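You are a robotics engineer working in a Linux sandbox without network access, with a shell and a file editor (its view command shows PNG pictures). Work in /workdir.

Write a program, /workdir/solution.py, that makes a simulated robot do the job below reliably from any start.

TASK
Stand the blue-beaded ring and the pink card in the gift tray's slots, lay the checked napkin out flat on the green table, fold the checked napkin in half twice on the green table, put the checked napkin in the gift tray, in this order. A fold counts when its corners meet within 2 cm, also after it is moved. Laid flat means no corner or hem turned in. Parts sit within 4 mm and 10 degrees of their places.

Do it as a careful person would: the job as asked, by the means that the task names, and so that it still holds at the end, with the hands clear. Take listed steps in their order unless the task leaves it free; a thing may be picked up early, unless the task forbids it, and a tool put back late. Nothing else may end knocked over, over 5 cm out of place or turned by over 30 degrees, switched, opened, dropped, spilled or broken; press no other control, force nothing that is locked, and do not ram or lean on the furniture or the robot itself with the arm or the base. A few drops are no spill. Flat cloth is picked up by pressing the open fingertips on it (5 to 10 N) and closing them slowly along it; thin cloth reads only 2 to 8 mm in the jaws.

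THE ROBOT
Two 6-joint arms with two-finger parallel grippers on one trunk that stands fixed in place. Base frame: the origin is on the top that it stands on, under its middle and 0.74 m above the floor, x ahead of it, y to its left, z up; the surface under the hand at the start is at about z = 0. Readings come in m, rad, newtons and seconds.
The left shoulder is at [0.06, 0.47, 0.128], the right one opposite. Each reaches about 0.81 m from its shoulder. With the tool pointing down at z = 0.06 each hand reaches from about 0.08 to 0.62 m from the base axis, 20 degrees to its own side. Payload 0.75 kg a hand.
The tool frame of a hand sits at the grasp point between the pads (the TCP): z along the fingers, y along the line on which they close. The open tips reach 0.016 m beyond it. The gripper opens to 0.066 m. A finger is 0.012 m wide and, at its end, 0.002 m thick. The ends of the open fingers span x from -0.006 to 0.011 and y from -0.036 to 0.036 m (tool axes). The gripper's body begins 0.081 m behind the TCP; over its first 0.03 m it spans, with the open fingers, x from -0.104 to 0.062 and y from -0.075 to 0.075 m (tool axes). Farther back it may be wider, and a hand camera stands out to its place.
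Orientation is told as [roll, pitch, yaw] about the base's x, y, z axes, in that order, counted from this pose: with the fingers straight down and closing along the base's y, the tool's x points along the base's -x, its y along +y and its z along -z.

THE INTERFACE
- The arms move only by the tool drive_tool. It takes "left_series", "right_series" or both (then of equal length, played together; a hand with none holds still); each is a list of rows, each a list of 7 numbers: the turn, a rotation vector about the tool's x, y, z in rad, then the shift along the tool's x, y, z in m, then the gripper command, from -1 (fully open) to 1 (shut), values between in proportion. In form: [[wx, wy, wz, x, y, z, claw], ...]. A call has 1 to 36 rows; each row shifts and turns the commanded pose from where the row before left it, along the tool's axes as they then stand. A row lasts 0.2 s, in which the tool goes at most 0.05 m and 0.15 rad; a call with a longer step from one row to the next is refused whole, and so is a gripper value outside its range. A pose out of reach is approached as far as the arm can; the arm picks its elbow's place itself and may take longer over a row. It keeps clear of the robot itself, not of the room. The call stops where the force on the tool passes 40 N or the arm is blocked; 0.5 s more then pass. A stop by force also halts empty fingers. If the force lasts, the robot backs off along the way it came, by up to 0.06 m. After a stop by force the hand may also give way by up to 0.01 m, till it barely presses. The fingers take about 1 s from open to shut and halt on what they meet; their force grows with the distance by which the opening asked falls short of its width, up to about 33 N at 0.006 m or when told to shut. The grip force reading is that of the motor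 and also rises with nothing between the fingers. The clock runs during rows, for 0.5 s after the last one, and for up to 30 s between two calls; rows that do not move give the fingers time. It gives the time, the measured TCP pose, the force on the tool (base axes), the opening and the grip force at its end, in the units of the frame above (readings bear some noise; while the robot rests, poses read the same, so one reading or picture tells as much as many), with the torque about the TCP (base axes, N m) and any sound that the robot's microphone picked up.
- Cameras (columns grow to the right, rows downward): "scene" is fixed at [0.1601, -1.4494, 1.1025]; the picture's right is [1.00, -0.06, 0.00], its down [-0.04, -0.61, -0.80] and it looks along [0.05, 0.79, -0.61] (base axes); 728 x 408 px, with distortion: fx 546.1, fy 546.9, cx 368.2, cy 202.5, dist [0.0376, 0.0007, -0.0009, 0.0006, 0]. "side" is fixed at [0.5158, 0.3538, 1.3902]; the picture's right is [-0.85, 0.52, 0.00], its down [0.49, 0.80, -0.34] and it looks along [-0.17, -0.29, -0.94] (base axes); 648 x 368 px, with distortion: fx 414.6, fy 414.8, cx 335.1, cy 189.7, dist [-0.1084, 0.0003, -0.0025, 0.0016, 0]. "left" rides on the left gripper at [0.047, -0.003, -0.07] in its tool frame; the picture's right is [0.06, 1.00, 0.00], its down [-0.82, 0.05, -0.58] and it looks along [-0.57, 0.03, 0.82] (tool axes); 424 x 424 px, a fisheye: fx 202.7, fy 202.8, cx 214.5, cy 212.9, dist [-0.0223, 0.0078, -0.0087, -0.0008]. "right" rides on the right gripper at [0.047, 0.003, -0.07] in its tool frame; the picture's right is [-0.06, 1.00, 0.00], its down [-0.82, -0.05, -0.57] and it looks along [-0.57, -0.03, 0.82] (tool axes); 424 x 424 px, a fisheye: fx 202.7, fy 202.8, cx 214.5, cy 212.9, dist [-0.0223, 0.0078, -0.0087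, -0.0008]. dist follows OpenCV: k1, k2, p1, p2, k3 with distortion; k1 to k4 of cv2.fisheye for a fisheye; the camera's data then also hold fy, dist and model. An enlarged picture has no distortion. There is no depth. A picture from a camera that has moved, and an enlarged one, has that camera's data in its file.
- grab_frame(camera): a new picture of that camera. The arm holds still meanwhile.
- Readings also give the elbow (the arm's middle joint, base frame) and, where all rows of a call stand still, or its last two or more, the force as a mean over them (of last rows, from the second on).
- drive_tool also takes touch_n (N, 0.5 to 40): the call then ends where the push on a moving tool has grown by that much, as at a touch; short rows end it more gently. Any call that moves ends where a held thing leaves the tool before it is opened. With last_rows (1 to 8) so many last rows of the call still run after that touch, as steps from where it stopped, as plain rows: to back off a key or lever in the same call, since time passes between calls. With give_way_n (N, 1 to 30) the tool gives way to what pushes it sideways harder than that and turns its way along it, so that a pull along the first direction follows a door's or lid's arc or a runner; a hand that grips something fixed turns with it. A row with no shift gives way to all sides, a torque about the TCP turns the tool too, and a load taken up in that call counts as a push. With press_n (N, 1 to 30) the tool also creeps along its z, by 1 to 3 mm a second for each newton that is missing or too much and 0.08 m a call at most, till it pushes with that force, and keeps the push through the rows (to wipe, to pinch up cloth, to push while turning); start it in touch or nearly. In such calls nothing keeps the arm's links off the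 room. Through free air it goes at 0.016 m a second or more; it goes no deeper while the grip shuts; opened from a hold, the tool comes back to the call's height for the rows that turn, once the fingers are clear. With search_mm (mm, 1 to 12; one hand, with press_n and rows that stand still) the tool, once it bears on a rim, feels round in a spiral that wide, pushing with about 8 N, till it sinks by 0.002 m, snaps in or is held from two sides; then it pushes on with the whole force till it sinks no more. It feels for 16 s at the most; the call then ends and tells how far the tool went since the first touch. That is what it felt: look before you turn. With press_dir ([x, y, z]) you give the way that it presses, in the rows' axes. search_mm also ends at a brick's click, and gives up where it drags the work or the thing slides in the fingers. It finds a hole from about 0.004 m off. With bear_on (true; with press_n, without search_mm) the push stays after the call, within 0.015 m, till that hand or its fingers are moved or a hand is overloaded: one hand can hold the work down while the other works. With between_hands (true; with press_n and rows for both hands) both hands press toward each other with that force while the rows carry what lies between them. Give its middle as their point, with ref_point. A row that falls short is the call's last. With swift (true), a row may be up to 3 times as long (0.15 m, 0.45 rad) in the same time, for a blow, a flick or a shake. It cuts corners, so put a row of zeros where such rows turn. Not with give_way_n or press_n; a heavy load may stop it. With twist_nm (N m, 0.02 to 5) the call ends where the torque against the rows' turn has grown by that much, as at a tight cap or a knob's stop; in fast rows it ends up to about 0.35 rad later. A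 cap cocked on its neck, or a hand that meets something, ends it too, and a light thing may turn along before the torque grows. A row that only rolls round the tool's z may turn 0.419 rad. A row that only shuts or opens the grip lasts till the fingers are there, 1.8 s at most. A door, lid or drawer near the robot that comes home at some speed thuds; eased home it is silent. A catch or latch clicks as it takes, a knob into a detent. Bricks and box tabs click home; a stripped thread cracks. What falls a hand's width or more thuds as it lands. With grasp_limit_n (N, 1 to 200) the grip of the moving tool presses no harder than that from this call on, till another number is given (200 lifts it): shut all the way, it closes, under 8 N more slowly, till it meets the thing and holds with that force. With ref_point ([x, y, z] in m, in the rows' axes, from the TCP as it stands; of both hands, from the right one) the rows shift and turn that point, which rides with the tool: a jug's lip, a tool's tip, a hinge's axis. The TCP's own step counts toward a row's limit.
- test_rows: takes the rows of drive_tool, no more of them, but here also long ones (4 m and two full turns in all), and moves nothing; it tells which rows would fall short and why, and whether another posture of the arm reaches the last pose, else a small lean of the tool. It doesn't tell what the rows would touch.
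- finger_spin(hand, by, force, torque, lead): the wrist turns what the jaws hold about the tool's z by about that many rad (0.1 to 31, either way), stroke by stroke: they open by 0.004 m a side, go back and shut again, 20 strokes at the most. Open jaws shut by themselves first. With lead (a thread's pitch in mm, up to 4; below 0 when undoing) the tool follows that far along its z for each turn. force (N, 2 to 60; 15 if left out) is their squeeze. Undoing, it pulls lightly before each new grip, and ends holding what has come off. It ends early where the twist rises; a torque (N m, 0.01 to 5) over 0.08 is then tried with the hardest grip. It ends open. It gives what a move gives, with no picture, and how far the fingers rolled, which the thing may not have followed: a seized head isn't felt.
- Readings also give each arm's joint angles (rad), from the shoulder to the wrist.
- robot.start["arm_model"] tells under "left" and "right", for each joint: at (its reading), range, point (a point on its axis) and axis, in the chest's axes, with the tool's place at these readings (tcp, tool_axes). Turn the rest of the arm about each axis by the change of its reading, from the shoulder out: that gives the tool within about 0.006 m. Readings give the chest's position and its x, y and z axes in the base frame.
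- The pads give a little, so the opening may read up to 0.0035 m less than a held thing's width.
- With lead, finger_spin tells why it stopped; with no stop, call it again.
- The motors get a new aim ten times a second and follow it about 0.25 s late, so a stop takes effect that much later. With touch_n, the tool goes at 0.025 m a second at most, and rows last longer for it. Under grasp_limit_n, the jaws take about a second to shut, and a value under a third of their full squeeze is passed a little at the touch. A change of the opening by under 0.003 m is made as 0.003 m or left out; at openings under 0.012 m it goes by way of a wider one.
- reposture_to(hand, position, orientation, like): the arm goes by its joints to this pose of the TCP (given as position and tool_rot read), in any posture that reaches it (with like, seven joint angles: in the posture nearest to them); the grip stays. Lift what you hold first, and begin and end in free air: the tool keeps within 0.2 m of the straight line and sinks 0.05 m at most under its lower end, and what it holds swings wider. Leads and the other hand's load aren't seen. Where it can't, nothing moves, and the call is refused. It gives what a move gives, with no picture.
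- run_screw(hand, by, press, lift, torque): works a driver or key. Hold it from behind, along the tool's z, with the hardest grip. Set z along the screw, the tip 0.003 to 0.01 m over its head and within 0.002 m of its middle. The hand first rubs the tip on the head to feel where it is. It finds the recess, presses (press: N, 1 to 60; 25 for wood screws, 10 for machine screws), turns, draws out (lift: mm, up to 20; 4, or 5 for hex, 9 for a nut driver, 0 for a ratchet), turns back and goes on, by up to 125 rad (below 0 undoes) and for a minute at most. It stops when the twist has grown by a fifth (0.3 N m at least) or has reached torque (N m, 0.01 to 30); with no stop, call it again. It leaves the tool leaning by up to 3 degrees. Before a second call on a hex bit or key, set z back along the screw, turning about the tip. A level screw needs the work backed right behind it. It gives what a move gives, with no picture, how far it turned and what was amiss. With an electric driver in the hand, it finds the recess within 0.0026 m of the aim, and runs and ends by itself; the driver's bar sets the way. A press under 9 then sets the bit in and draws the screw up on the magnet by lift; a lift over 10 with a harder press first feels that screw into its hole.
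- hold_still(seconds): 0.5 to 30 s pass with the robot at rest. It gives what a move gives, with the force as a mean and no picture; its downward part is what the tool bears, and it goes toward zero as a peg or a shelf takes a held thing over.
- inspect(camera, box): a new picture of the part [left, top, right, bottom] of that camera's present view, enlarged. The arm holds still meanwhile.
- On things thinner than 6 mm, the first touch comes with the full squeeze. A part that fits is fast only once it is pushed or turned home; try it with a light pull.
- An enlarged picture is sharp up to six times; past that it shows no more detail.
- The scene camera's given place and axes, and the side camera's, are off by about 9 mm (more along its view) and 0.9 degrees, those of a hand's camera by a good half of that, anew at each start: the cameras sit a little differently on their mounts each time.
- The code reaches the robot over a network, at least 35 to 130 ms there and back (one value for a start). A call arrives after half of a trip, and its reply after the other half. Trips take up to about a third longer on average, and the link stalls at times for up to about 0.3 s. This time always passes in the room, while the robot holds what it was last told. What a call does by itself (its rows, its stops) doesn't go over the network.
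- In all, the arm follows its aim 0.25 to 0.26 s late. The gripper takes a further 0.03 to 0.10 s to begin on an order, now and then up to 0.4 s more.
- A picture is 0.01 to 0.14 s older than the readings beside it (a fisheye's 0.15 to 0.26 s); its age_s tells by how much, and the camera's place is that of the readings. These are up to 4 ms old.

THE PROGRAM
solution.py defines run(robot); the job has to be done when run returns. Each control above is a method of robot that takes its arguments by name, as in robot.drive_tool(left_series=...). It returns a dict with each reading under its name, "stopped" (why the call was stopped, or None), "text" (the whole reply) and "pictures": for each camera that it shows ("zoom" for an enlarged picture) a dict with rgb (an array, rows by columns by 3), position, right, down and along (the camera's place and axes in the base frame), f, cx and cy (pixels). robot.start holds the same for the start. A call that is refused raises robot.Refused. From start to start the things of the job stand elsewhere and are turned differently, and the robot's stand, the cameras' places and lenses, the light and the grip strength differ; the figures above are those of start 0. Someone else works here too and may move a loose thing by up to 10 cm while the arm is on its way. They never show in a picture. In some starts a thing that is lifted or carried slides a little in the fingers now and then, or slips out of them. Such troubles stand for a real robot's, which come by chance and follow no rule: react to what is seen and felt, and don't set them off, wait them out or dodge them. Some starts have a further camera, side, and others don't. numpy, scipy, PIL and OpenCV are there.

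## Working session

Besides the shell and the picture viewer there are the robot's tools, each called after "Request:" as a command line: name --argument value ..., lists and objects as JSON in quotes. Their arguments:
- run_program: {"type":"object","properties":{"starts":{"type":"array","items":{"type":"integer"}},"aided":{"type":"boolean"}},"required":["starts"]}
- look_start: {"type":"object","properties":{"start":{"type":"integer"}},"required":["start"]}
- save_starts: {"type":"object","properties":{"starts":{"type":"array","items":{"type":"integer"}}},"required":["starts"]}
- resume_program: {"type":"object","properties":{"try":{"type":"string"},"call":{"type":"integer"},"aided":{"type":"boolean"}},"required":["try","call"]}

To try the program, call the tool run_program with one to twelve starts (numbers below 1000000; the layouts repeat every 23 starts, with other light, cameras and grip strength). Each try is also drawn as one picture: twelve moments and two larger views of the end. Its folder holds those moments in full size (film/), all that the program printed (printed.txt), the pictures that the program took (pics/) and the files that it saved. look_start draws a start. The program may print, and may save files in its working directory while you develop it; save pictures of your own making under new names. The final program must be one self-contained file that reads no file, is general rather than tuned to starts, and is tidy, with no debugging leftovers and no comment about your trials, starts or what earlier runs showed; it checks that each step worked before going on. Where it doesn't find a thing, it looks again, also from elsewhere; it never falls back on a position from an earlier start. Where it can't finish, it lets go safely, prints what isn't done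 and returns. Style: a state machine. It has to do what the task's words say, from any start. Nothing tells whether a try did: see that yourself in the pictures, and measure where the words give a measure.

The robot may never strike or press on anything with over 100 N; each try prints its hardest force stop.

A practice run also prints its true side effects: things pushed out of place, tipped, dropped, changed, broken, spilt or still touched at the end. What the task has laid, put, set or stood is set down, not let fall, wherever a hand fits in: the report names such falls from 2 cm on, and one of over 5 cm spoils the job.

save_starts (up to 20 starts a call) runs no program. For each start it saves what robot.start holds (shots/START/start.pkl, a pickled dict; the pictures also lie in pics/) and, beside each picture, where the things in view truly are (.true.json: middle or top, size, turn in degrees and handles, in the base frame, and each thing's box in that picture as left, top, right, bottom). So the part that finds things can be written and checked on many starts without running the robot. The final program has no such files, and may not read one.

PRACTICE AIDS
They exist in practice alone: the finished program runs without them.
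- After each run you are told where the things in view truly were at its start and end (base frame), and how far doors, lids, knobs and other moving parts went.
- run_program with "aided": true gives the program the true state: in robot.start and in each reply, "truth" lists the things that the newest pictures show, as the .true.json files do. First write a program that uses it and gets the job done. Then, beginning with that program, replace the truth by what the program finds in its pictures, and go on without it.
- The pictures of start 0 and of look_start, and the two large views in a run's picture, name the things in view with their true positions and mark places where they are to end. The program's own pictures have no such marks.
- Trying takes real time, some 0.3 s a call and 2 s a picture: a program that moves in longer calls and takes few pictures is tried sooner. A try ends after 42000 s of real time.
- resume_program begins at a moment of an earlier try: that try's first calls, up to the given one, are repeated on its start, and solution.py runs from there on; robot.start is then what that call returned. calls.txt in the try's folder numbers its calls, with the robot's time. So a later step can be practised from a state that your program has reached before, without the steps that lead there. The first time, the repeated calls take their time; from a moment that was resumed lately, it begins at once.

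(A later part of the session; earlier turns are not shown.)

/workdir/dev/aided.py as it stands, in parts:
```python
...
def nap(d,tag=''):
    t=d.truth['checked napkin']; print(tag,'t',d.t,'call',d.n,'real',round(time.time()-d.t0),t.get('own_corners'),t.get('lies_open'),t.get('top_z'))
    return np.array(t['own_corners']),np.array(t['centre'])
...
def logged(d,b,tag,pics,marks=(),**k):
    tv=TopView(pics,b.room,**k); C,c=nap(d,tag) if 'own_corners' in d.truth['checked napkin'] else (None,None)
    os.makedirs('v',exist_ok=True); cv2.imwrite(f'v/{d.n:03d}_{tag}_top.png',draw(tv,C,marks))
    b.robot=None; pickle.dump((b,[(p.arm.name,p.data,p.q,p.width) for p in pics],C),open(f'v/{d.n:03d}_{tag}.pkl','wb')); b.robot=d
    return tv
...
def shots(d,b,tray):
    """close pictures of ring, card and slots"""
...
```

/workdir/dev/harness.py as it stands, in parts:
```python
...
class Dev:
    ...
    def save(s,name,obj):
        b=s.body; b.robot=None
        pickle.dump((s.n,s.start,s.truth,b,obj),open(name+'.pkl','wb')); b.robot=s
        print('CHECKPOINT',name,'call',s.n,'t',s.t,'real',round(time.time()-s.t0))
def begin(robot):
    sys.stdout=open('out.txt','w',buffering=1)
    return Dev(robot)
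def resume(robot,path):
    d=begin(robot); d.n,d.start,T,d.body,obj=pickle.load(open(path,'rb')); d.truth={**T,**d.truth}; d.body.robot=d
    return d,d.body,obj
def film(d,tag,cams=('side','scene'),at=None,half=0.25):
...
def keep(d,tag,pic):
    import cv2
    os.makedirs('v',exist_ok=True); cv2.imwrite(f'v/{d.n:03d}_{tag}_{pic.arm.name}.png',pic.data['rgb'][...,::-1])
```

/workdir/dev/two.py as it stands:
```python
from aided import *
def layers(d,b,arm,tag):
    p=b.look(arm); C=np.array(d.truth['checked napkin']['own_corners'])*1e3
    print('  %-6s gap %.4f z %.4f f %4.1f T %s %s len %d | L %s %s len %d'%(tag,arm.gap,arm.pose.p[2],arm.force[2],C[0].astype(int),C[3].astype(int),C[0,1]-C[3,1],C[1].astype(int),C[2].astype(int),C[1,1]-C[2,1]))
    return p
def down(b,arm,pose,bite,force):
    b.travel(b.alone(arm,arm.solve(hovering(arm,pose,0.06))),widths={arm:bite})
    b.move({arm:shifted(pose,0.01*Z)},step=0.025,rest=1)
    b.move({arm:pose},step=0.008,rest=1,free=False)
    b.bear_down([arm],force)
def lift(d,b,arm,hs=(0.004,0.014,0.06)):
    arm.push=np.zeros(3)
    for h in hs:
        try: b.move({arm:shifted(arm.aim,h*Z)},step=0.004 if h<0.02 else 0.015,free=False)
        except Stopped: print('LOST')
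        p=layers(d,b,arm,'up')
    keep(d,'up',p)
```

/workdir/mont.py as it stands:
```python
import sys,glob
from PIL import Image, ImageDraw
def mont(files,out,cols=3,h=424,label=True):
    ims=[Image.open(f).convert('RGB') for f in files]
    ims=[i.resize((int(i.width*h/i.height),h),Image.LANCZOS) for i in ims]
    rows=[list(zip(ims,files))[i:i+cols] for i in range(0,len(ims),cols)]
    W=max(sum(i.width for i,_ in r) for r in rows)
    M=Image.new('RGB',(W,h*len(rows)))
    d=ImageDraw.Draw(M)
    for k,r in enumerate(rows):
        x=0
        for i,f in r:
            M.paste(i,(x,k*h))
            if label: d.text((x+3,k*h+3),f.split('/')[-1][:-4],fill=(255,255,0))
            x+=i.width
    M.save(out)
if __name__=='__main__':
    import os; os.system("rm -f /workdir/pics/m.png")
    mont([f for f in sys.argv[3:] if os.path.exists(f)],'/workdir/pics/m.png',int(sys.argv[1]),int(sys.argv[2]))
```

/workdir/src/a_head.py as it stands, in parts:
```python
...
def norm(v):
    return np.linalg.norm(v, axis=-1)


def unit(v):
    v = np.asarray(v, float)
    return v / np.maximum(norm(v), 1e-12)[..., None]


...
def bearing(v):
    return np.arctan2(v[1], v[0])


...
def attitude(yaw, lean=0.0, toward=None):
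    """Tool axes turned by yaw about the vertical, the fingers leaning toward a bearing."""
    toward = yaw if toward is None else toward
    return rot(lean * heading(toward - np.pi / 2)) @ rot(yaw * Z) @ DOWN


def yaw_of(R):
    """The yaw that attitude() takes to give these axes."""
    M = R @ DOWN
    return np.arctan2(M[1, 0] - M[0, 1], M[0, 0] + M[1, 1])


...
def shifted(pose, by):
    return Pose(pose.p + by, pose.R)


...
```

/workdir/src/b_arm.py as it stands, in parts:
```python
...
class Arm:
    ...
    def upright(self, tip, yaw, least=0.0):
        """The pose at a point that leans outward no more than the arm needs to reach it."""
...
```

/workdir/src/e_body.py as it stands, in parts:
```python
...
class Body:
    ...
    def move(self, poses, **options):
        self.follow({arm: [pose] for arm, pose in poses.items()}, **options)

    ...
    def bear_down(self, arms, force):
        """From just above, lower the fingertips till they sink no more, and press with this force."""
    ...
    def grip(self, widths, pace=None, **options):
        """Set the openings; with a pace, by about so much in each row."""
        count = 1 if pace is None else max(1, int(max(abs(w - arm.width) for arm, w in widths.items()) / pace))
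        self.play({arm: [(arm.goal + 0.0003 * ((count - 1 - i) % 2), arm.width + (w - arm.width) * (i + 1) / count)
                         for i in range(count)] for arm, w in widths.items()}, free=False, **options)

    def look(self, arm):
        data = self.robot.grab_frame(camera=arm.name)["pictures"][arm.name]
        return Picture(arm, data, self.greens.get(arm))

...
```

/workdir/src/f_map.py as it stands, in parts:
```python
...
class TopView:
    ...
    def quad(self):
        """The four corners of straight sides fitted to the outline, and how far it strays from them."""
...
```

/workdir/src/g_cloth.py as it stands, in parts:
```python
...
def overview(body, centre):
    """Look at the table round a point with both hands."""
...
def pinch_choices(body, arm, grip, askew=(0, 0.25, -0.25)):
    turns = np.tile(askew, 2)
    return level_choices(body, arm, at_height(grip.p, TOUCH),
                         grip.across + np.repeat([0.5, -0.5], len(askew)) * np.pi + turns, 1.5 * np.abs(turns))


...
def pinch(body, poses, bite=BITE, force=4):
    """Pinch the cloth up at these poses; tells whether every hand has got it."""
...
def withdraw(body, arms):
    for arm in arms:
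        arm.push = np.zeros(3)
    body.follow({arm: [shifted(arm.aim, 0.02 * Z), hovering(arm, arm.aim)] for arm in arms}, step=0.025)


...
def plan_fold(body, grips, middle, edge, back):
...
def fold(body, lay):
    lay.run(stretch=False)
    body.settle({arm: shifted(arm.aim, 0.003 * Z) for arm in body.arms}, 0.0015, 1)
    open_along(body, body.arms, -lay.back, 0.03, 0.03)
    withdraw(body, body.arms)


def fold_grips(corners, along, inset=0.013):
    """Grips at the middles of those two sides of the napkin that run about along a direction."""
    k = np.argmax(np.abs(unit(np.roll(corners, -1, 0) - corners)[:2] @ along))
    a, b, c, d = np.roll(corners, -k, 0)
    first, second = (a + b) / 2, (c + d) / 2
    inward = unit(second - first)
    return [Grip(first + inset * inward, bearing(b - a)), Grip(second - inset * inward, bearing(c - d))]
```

View /workdir/pics/m.png

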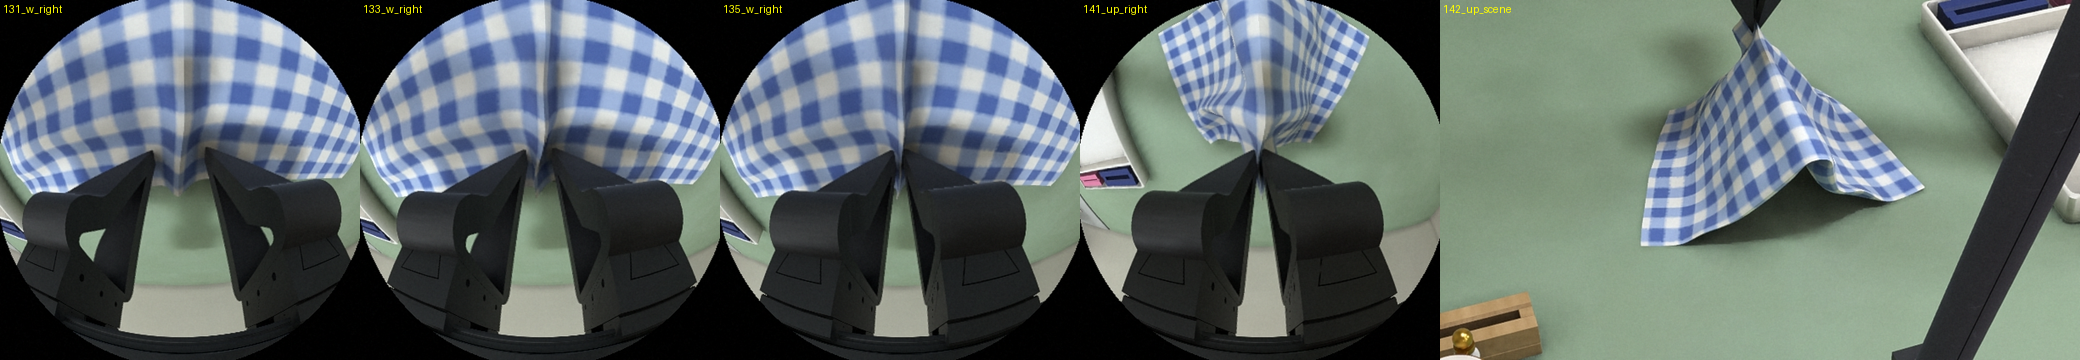

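```bash
cd /workdir; cat > solution.py <<'E'
import sys; sys.path.insert(0,'/workdir/dev')
from aided import *
import g_cloth
@guarded
def run(robot):
    d,b,q=resume(robot,'/workdir/runs/012_start6/fold0.pkl'); L,R=b.arms
    def log(tag,arms):
        if tag in('open','shut'):
            for a in arms: keep(d,tag,b.look(a))
        if tag in('taut','laid'): film(d,tag,cams=('scene','side'),at=[0.31,0,0.1 if tag=='taut' else 0.03],half=0.18); nap(d,tag)
    g_cloth.LOG=log
    lay=plan_fold(b,fold_grips(q[0],Y,0.018),q[0].mean(0),np.array([0.305,-0.02,0]),Y)
    print([(P.p,P.R[:,2]) for P in lay.poses.values()])
    if not pinch(b,lay.poses,0.048): return
    fold(b,lay)
    tv=logged(d,b,f'fold1',overview(b,np.array([0.31,0,0]))); print('area',tv.area,tv.quad())
    film(d,'end',cams=('scene','side'),at=[0.31,0.03,0.0],half=0.15)
    d.save('fold1',tv.quad())
E
cat > dev/last.sh <<'E'
#!/bin/bash
cd /workdir; r=$(ls -dt runs/0*_start* | head -1); echo $r; cat $r/out.txt | sed 's/np.float64//g; s/array//g' | cut -c1-${3:-220}; python mont.py ${1:-4} ${2:-380} $r/v/*.png
E
chmod +x dev/last.sh
```

```text
(no output)
```

Request:
resume_program --try "012_start6" --call 124 --aided true

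```text
start 6: the program ran to its end; ended at 232 s after 26 calls; force stops 0; side effects: none; picture: runs/021_start6/film.png
truly, at the start (base frame, m): blue-beaded ring middle [0.127, 0.292, 0.038], turned 159.0 degrees; pink card middle [0.236, 0.428, 0.038], turned -68.0 degrees; checked napkin middle [0.408, 0.293, 0.024], its own corners [[0.302, 0.297, 0.009], [0.389, 0.221, 0.001], [0.391, 0.221, 0.019], [0.433, 0.418, 0.003]], 19% lying open; green table top [0.33, 0.005, 0.0], turned -90.0 degrees; gift tray top [0.305, -0.33, 0.005], turned -90.0 degrees; card stand middle [0.237, 0.429, 0.013], turned -68.0 degrees; ring block middle [0.21, 0.275, 0.015], turned -90.0 degrees; gift tray middle [0.33, -0.33, 0.016], turned -90.0 degrees
truly, at the end (base frame, m): blue-beaded ring middle [0.127, 0.292, 0.038], turned 159.0 degrees; pink card middle [0.236, 0.428, 0.038], turned -68.0 degrees; checked napkin middle [0.317, 0.02, 0.003], its own corners [[0.4, 0.092, 0.005], [0.402, 0.098, 0.001], [0.403, 0.093, 0.001], [0.408, 0.076, 0.001]], 25% lying open; green table top [0.33, 0.005, 0.0], turned -90.0 degrees; gift tray top [0.305, -0.33, 0.005], turned -90.0 degrees; ring block middle [0.21, 0.275, 0.015], turned -90.0 degrees; gift tray middle [0.33, -0.33, 0.016], turned -90.0 degrees; card stand middle [0.237, 0.429, 0.013], turned -68.0 degrees
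```

```bash
/workdir/dev/last.sh 4 360
```

```text
runs/021_start6
[(([0.2413, 0.0027, 0.005 ]), ([ 0.4349,  0.0062, -0.9004])), (([ 0.3761, -0.0009,  0.005 ]), ([ 0.,  0., -1.]))]
 press [[0.2, 0.4, 0.4], [0.1, 0.6, -1.6]] [(10.0), (14.0)]
 shut [0.0032, 0.0056] [0.0032, 0.0024]
taut t 212.7 call 136 real 105 [[0.389, 0.094, 0.068], [0.373, 0.092, 0.042], [0.378, 0.054, 0.046], [0.385, 0.048, 0.054]] 0.07 0.224
laid t 218.5 call 139 real 151 [[0.384, 0.128, 0.006], [0.386, 0.134, 0.002], [0.387, 0.131, 0.001], [0.393, 0.116, 0.001]] 0.25 0.025
fold1 t 230.8 call 148 real 204 [[0.4, 0.092, 0.005], [0.402, 0.098, 0.001], [0.403, 0.093, 0.001], [0.408, 0.076, 0.001]] 0.25 0.023
area 0.02938 (([[ 0.2224, -0.0542,  0.002 ],
       [ 0.3957, -0.0674,  0.002 ],
       [ 0.4023,  0.0998,  0.002 ],
       [ 0.2299,  0.1161,  0.002 ]]), (0.003763466891286106))
CHECKPOINT fold1 call 150 t 230.8 real 208
```

View /workdir/pics/m.png

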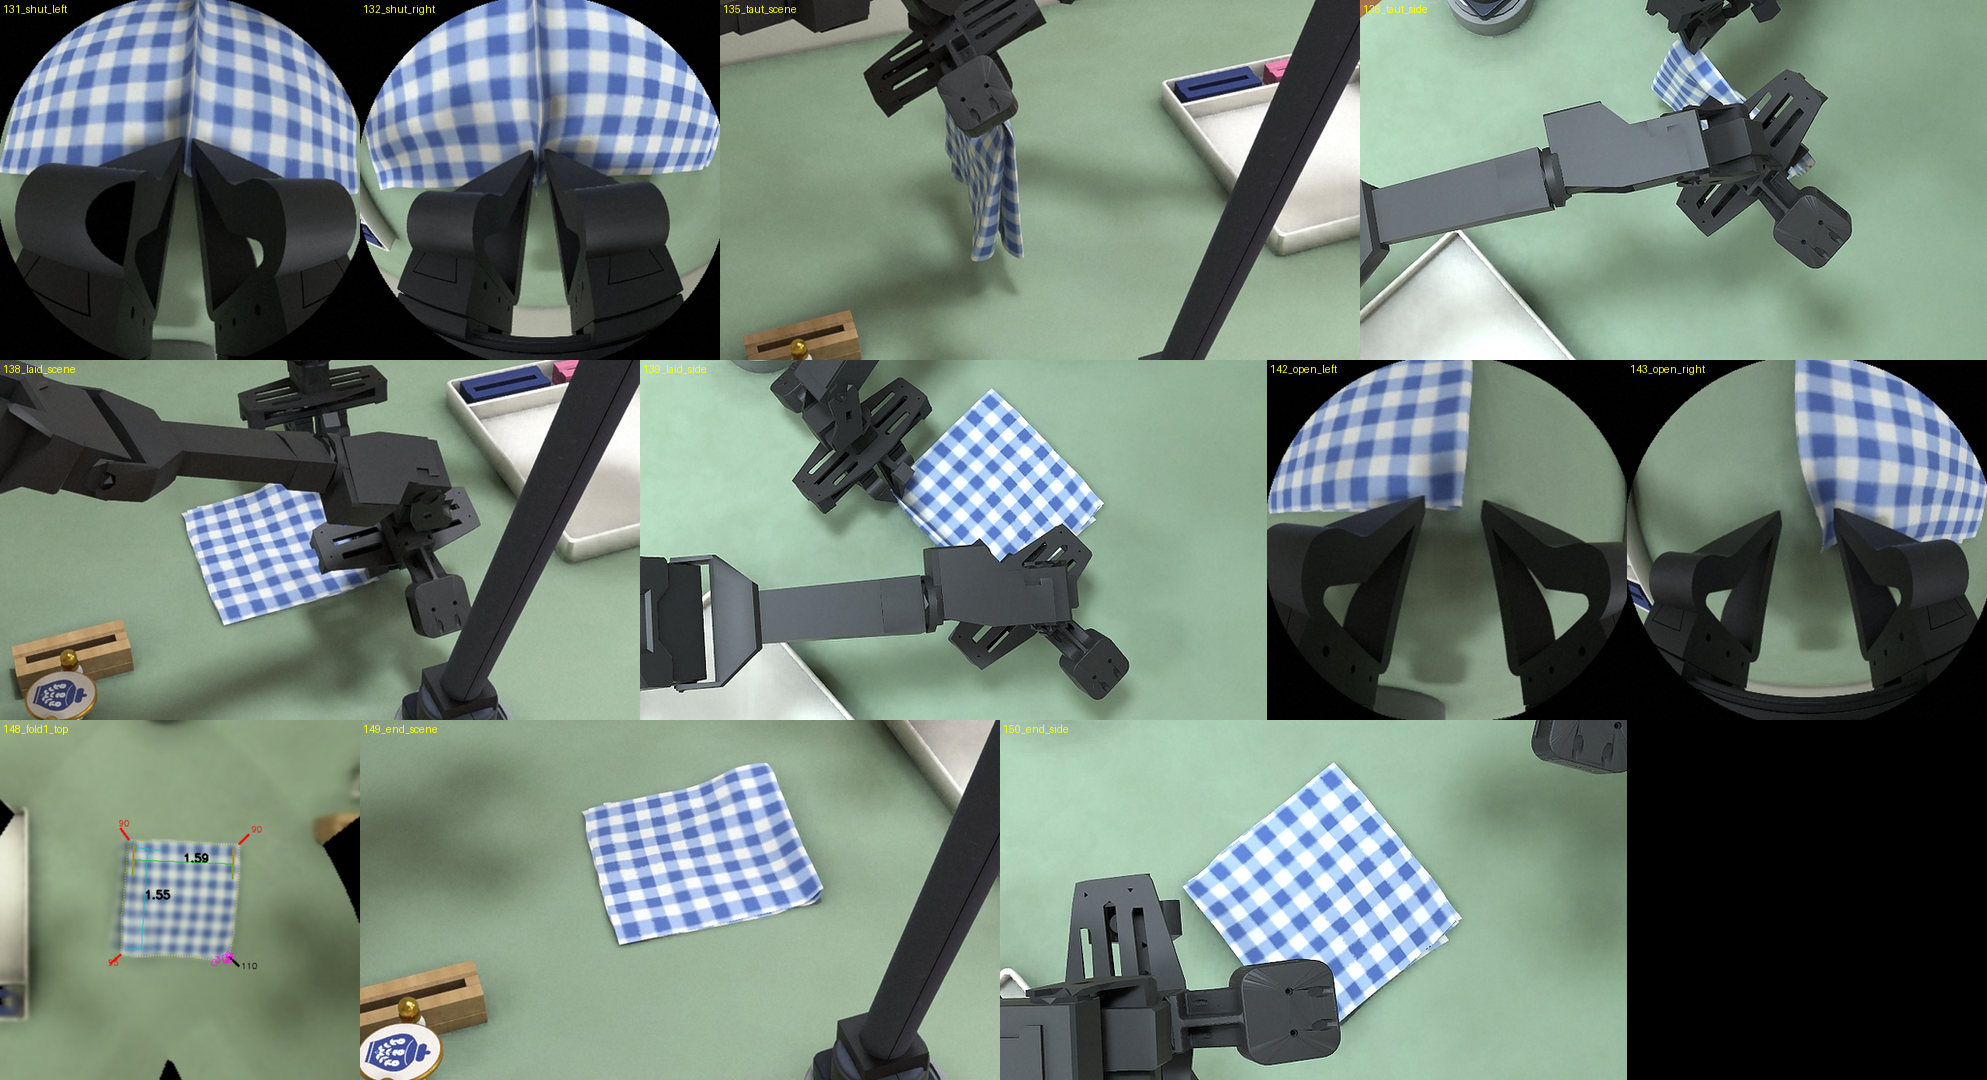

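```bash
cd /workdir; cat >> dev/two.py <<'E'
def four(d,b,arm,tag,save=True):
    p=b.look(arm); C=np.array(d.truth['checked napkin']['own_corners'])*1e3
    print('  %-6s gap %.4f tip %s'%(tag,arm.gap,(arm.pose.p*1e3).astype(int)),*C.round().astype(int),'worst %d'%norm(C[:,None]-C).max(),'top',d.truth['checked napkin'].get('top_z'))
    if save: keep(d,tag,p)
E
cat > solution.py <<'E'
import sys; sys.path.insert(0,'/workdir/dev')
from two import *
@guarded
def run(robot):
    d,b,q=resume(robot,'/workdir/runs/021_start6/fold1.pkl'); L,R=b.arms
    c=q[0]; u=unit(c[1]-c[0]); mid=(c[0]+c[1])/2; inward=np.cross(Z,u)
    b.room.boxes.pop('gift tray')
    pose=pinch_choices(b,R,Grip(mid+0.026*inward,bearing(u)),[0])[0].pose; print(pose)
    down(b,R,pose,0.048,4); four(d,b,R,'down')
    b.grip({R:0.0},pace=0.006); four(d,b,R,'shut')
    R.push=np.zeros(3)
    b.move({R:shifted(R.aim,0.018*Z)},step=0.004,free=False)
    yaw=yaw_of(pose.R)-bearing(u)
    for k,p in enumerate(([0.305,-0.12,0.06],[0.305,-0.25,0.06],[0.305,-0.34,0.055],[0.305,-0.40,0.018])):
        b.move({R:R.upright(np.array(p),yaw)},step=0.02,free=False); four(d,b,R,'go',False); film(d,'go',cams=('scene',),at=[0.31,p[1]+0.05,0.02],half=0.15)
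    b.move({R:Pose(np.array([0.305,-0.405,0.011]),attitude(yaw))},step=0.005,free=False); b.bear_down([R],3)
    b.grip({R:0.048},pace=0.008); four(d,b,R,'open')
    withdraw(b,[R]); b.move({R:R.upright(np.array([0.27,-0.36,0.22]),0.5)}); four(d,b,R,'end')
    film(d,'end',cams=('scene','side'),at=[0.31,-0.33,0.0],half=0.15)
E
```

```text
(no output)
```

Request:
resume_program --try "021_start6" --call 150 --aided true

```text
start 6: the program ran to its end; ended at 262 s after 31 calls; force stops 0; side effects: none; picture: runs/022_start6/film.png
truly, at the start (base frame, m): blue-beaded ring middle [0.127, 0.292, 0.038], turned 159.0 degrees; pink card middle [0.236, 0.428, 0.038], turned -68.0 degrees; checked napkin middle [0.408, 0.293, 0.024], its own corners [[0.302, 0.297, 0.009], [0.389, 0.221, 0.001], [0.391, 0.221, 0.019], [0.433, 0.418, 0.003]], 19% lying open; green table top [0.33, 0.005, 0.0], turned -90.0 degrees; gift tray top [0.305, -0.33, 0.005], turned -90.0 degrees; card stand middle [0.237, 0.429, 0.013], turned -68.0 degrees; ring block middle [0.21, 0.275, 0.015], turned -90.0 degrees; gift tray middle [0.33, -0.33, 0.016], turned -90.0 degrees
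truly, at the end (base frame, m): blue-beaded ring middle [0.127, 0.292, 0.038], turned 159.0 degrees; pink card middle [0.236, 0.428, 0.038], turned -68.0 degrees; checked napkin middle [0.298, -0.353, 0.009], its own corners [[0.369, -0.27, 0.011], [0.373, -0.269, 0.007], [0.374, -0.266, 0.006], [0.38, -0.281, 0.006]], 24% lying open; green table top [0.33, 0.005, 0.0], turned -90.0 degrees; gift tray top [0.305, -0.33, 0.005], turned -90.0 degrees; gift tray middle [0.33, -0.33, 0.016], turned -90.0 degrees; card stand middle [0.237, 0.429, 0.013], turned -68.0 degrees; ring block middle [0.21, 0.275, 0.015], turned -90.0 degrees; fretwork pane middle [0.142, -0.7, 0.053], turned 0.0 degrees
```

```bash
/workdir/dev/last.sh 5 330
```

```text
runs/022_start6
Pose(p=([ 0.311 , -0.0349,  0.005 ]), R=([[-0.076 , -0.9971,  0.    ],
       [-0.9971,  0.076 ,  0.    ],
       [ 0.    ,  0.    , -1.    ]]))
  down   gap 0.0479 tip [312 -36   4] [399  92   5] [402  98   1] [403  93   1] [408  77   1] worst 21 top 0.023
  shut   gap 0.0043 tip [313 -36   4] [399  80   6] [402  89   2] [404  92   1] [408  75   1] worst 17 top 0.032
  go     gap 0.0022 tip [ 306 -119   56] [373 -11   5] [375  -2   2] [378   1   1] [383 -17   1] worst 18 top 0.068
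  go     gap 0.0022 tip [ 304 -248   59] [ 370 -138    5] [ 372 -132    2] [ 377 -126    1] [ 383 -143    1] worst 18 top 0.07
  go     gap 0.0022 tip [ 305 -339   54] [ 365 -218   11] [ 369 -215    7] [ 372 -211    6] [ 377 -227    6] worst 16 top 0.066
  go     gap 0.0022 tip [ 304 -399   18] [ 368 -268   10] [ 372 -265    7] [ 374 -261    6] [ 380 -277    6] worst 17 top 0.04
  open   gap 0.0473 tip [ 304 -405    9] [ 369 -268   10] [ 373 -267    7] [ 374 -264    6] [ 380 -280    6] worst 17 top 0.034
  end    gap 0.0476 tip [ 269 -360  220] [ 369 -270   11] [ 373 -269    7] [ 374 -266    6] [ 380 -281    6] worst 16 top 0.035
```

View /workdir/pics/m.png

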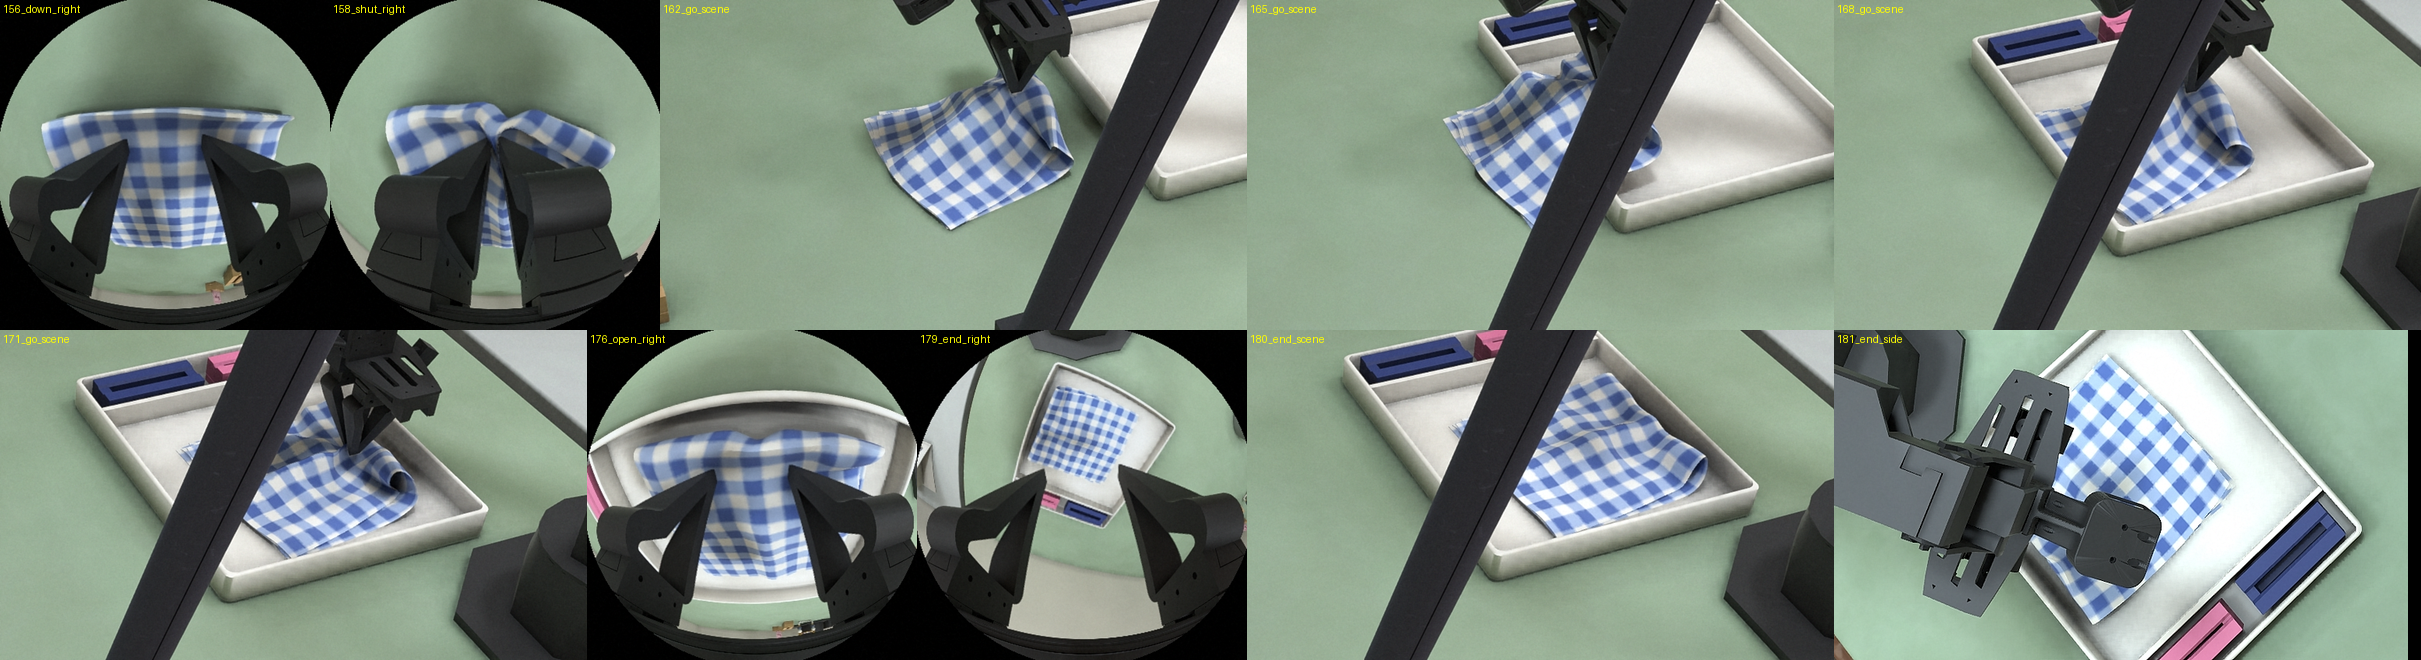

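```bash
cd /workdir; ls runs/009_start6/v | grep shot; python mont.py 4 480 runs/009_start6/v/*_shot_*.png; python - <<'E'
import pickle,sys
sys.path.insert(0,'/workdir/dev')
from aided import *
b,out,T,tray=pickle.load(open('/workdir/runs/009_start6/shots.pkl','rb'))
for k,v in T.items(): print(k,{a:b for a,b in v.items() if a not in('name',)})
print(tray, out[0][2]['rgb'].shape, out[0][2]['f'])
E
```

```text
028_shot_left.png
029_shot_right.png
031_shot_left.png
032_shot_right.png
blue-beaded ring {'centre': [0.127, 0.292, 0.038], 'size': [0.088, 0.058, 0.076], 'yaw': 159.0, 'tilt': 0, 'foot_top_z': [0.0, 0.076]}
pink card {'centre': [0.236, 0.428, 0.038], 'size': [0.078, 0.001, 0.06], 'yaw': -68.0, 'tilt': 2, 'foot_top_z': [0.008, 0.068]}
checked napkin {'centre': [0.408, 0.293, 0.024], 'corners': [[0.406, 0.213, 0.017], [0.484, 0.267, 0.036], [0.433, 0.418, 0.003], [0.304, 0.31, 0.017]], 'top_z': 0.068, 'own_corners': [[0.302, 0.297, 0.009], [0.389, 0.221, 0.001], [0.391, 0.221, 0.019], [0.433, 0.418, 0.003]], 'lies_open': 0.19}
green table_top {'top': [0.33, 0.005, 0.0], 'size': [1.23, 0.81], 'yaw': -90.0}
gift tray_top {'top': [0.305, -0.33, 0.005], 'size': [0.24, 0.24], 'yaw': -90.0}
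card stand {'centre': [0.237, 0.429, 0.013], 'size': [0.099, 0.031, 0.026], 'yaw': -68.0, 'tilt': 0, 'foot_top_z': [0.0, 0.026]}
ring block {'centre': [0.21, 0.275, 0.015], 'size': [0.099, 0.037, 0.03], 'yaw': -90.0, 'tilt': 0, 'foot_top_z': [0.0, 0.03]}
gift tray {'centre': [0.33, -0.33, 0.016], 'size': [0.25, 0.3, 0.031], 'yaw': -90.0, 'tilt': 0, 'foot_top_z': [0.0, 0.031]}
fretwork pane {'centre': [0.142, -0.7, 0.053], 'size': [0.091, 0.003, 0.094], 'yaw': 0.0, 'tilt': 0, 'foot_top_z': [0.006, 0.1]}
pane block {'centre': [0.142, -0.775, 0.013], 'size': [0.19, 0.11, 0.026], 'yaw': -90.0, 'tilt': 0, 'foot_top_z': [0.0, 0.026]}
[ 0.3303 -0.3301  0.0016] (424, 424, 3) 375.5
```

View /workdir/pics/m.png

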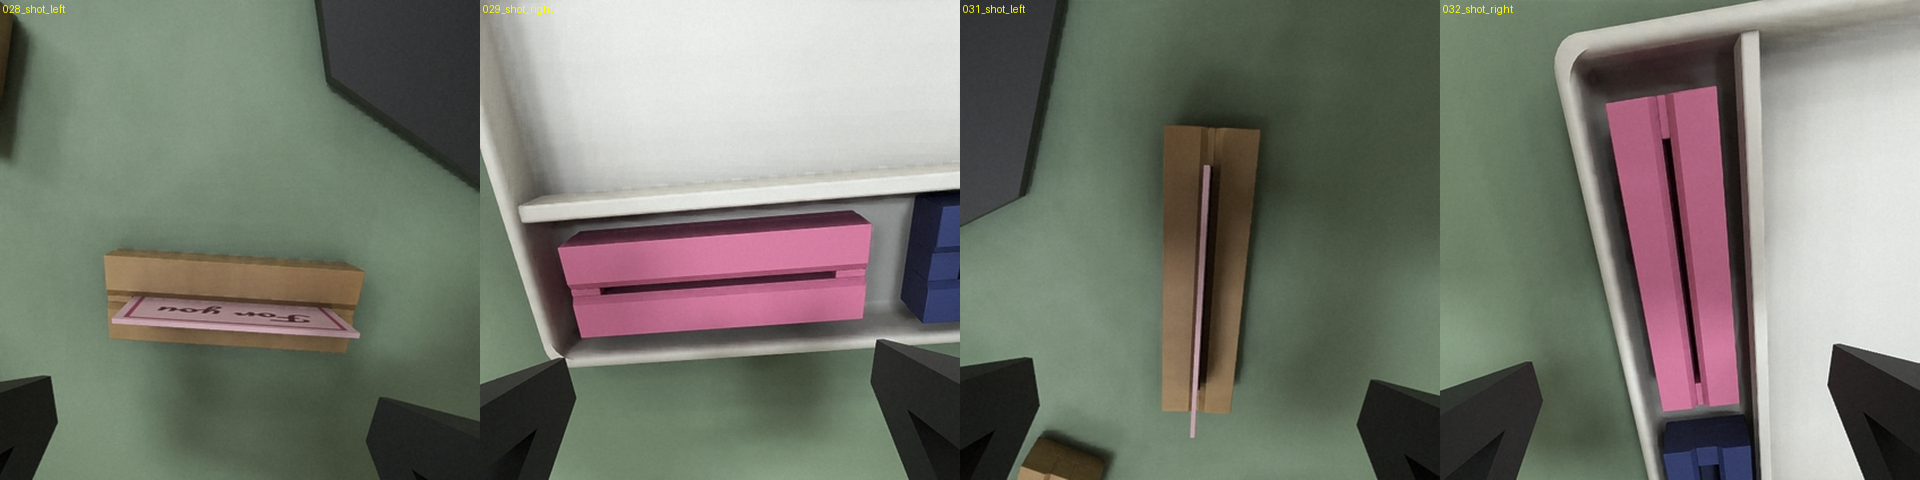

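```bash
cd /workdir; ls -d runs/009_start*; python mont.py 4 500 $(ls runs/009_start1/v/*_shot_*.png | head -4) $(ls runs/009_start2/v/*_shot_*.png | head -4) $(ls runs/009_start3/v/*_shot_*.png | head -4)
```

```text
runs/009_start1
runs/009_start10
runs/009_start11
runs/009_start14
runs/009_start16
runs/009_start2
runs/009_start3
runs/009_start4
runs/009_start5
runs/009_start6
runs/009_start8
runs/009_start9
```

View /workdir/pics/m.png

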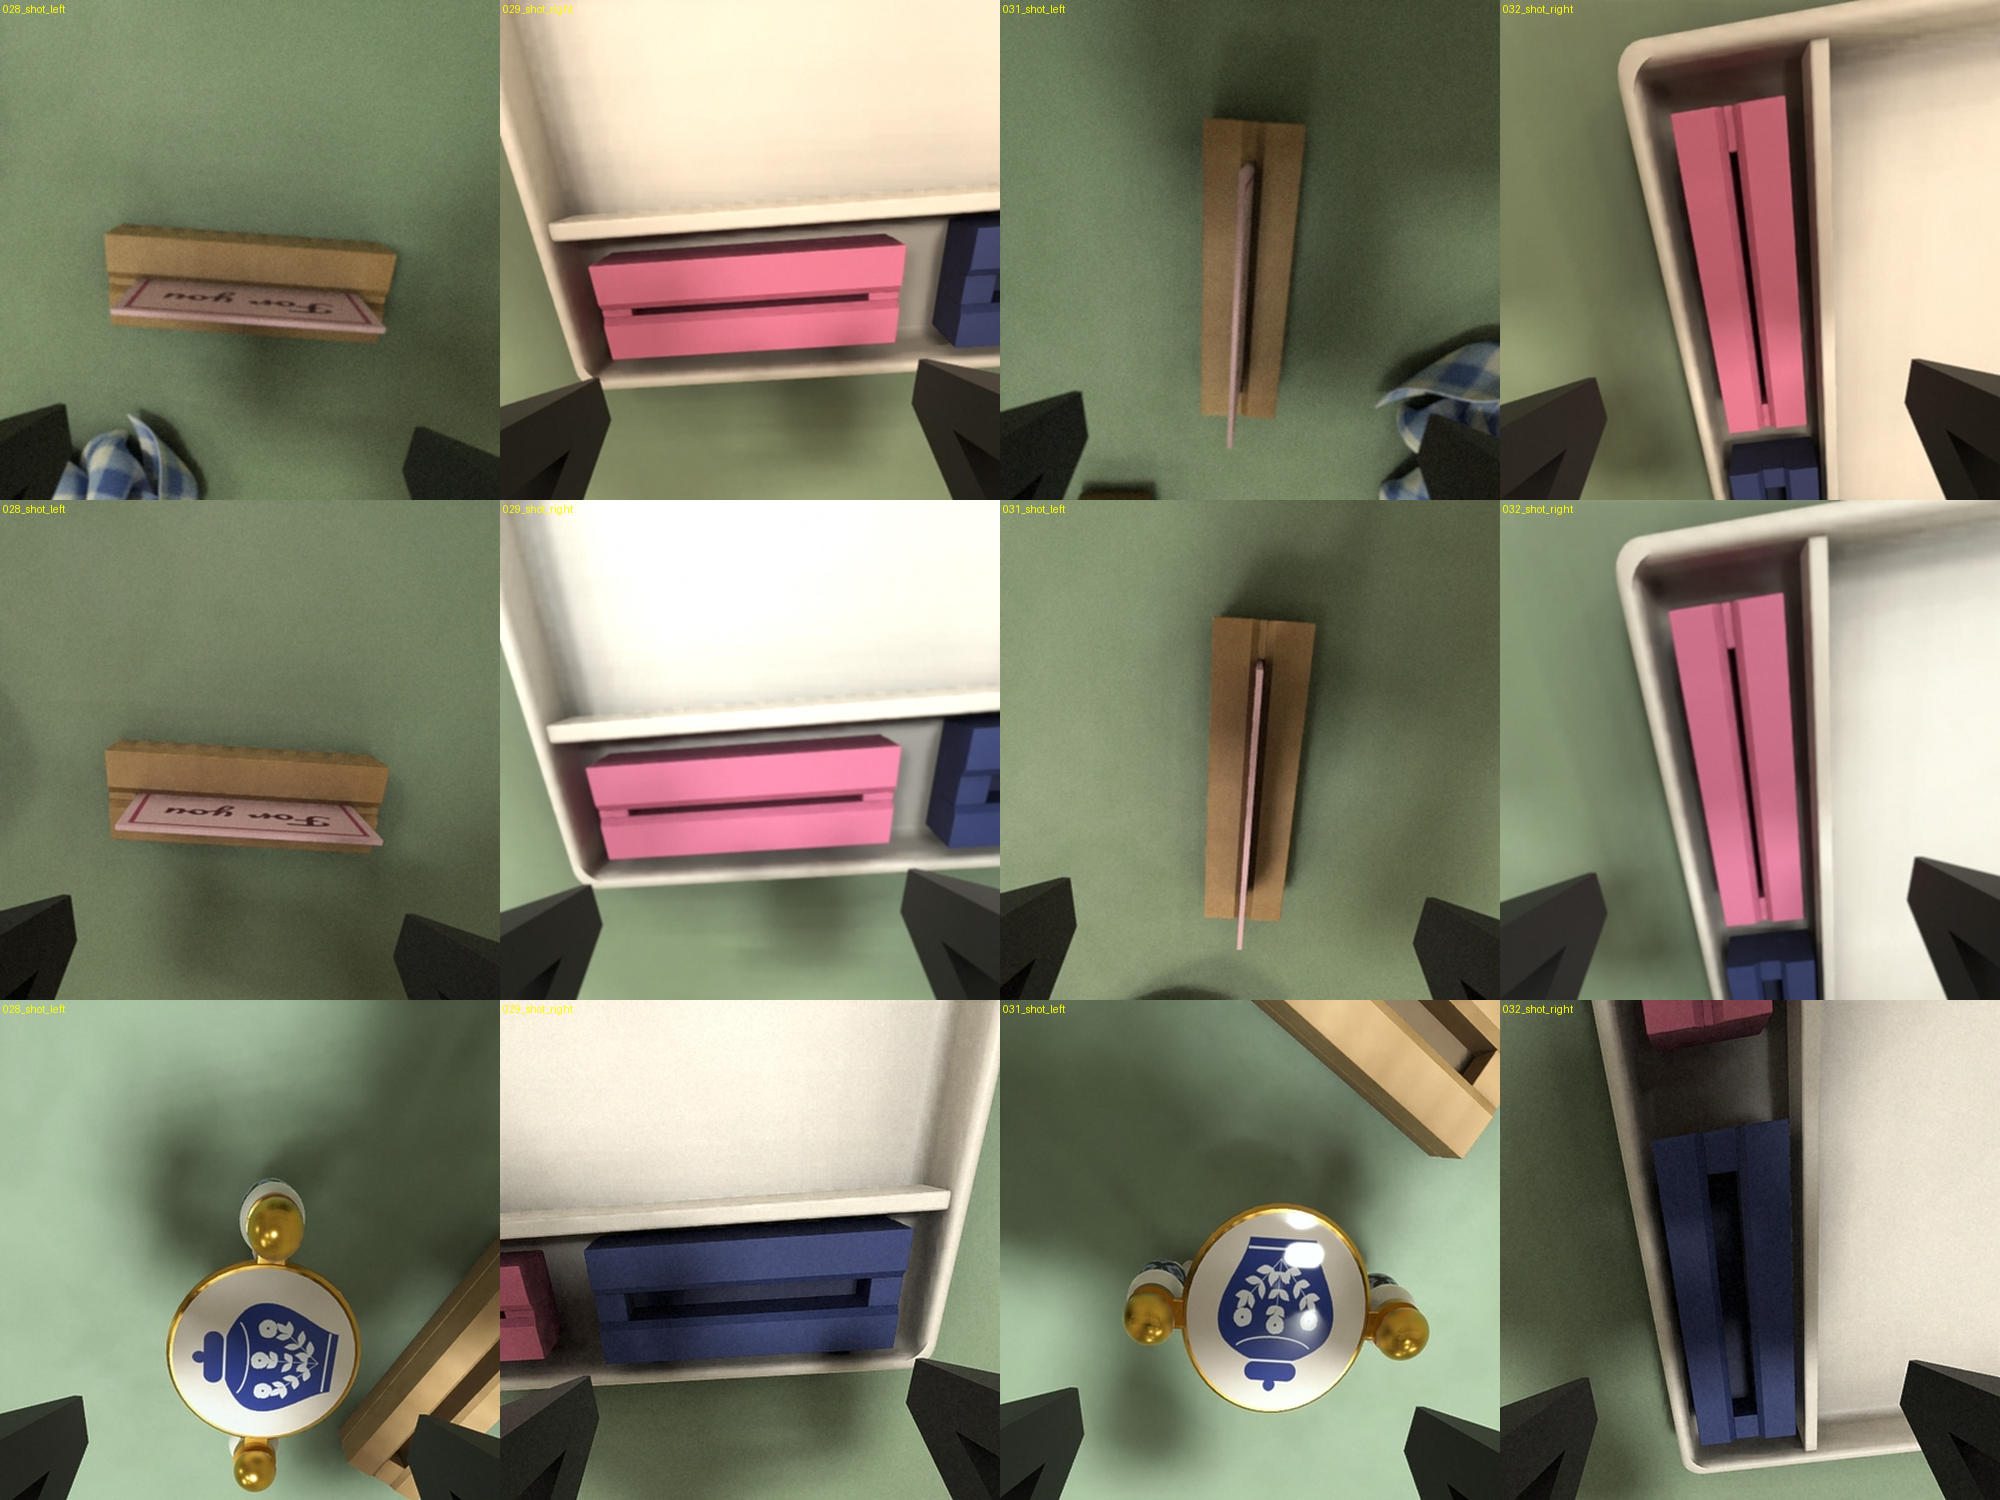

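```bash
cd /workdir; cat > solution.py <<'E'
import sys; sys.path.insert(0,'/workdir/dev')
from aided import *
@guarded
def run(robot):
    d=begin(robot)
    for k in('blue-beaded ring',):
        t=d.truth[k]; print(t); film(d,'ring',cams=('scene',),at=t['centre'],half=0.06)
    film(d,'slot',cams=('scene',),at=[0.45,d.truth['gift tray']['centre'][1],0.03],half=0.11)
E
```

```text
(no output)
```

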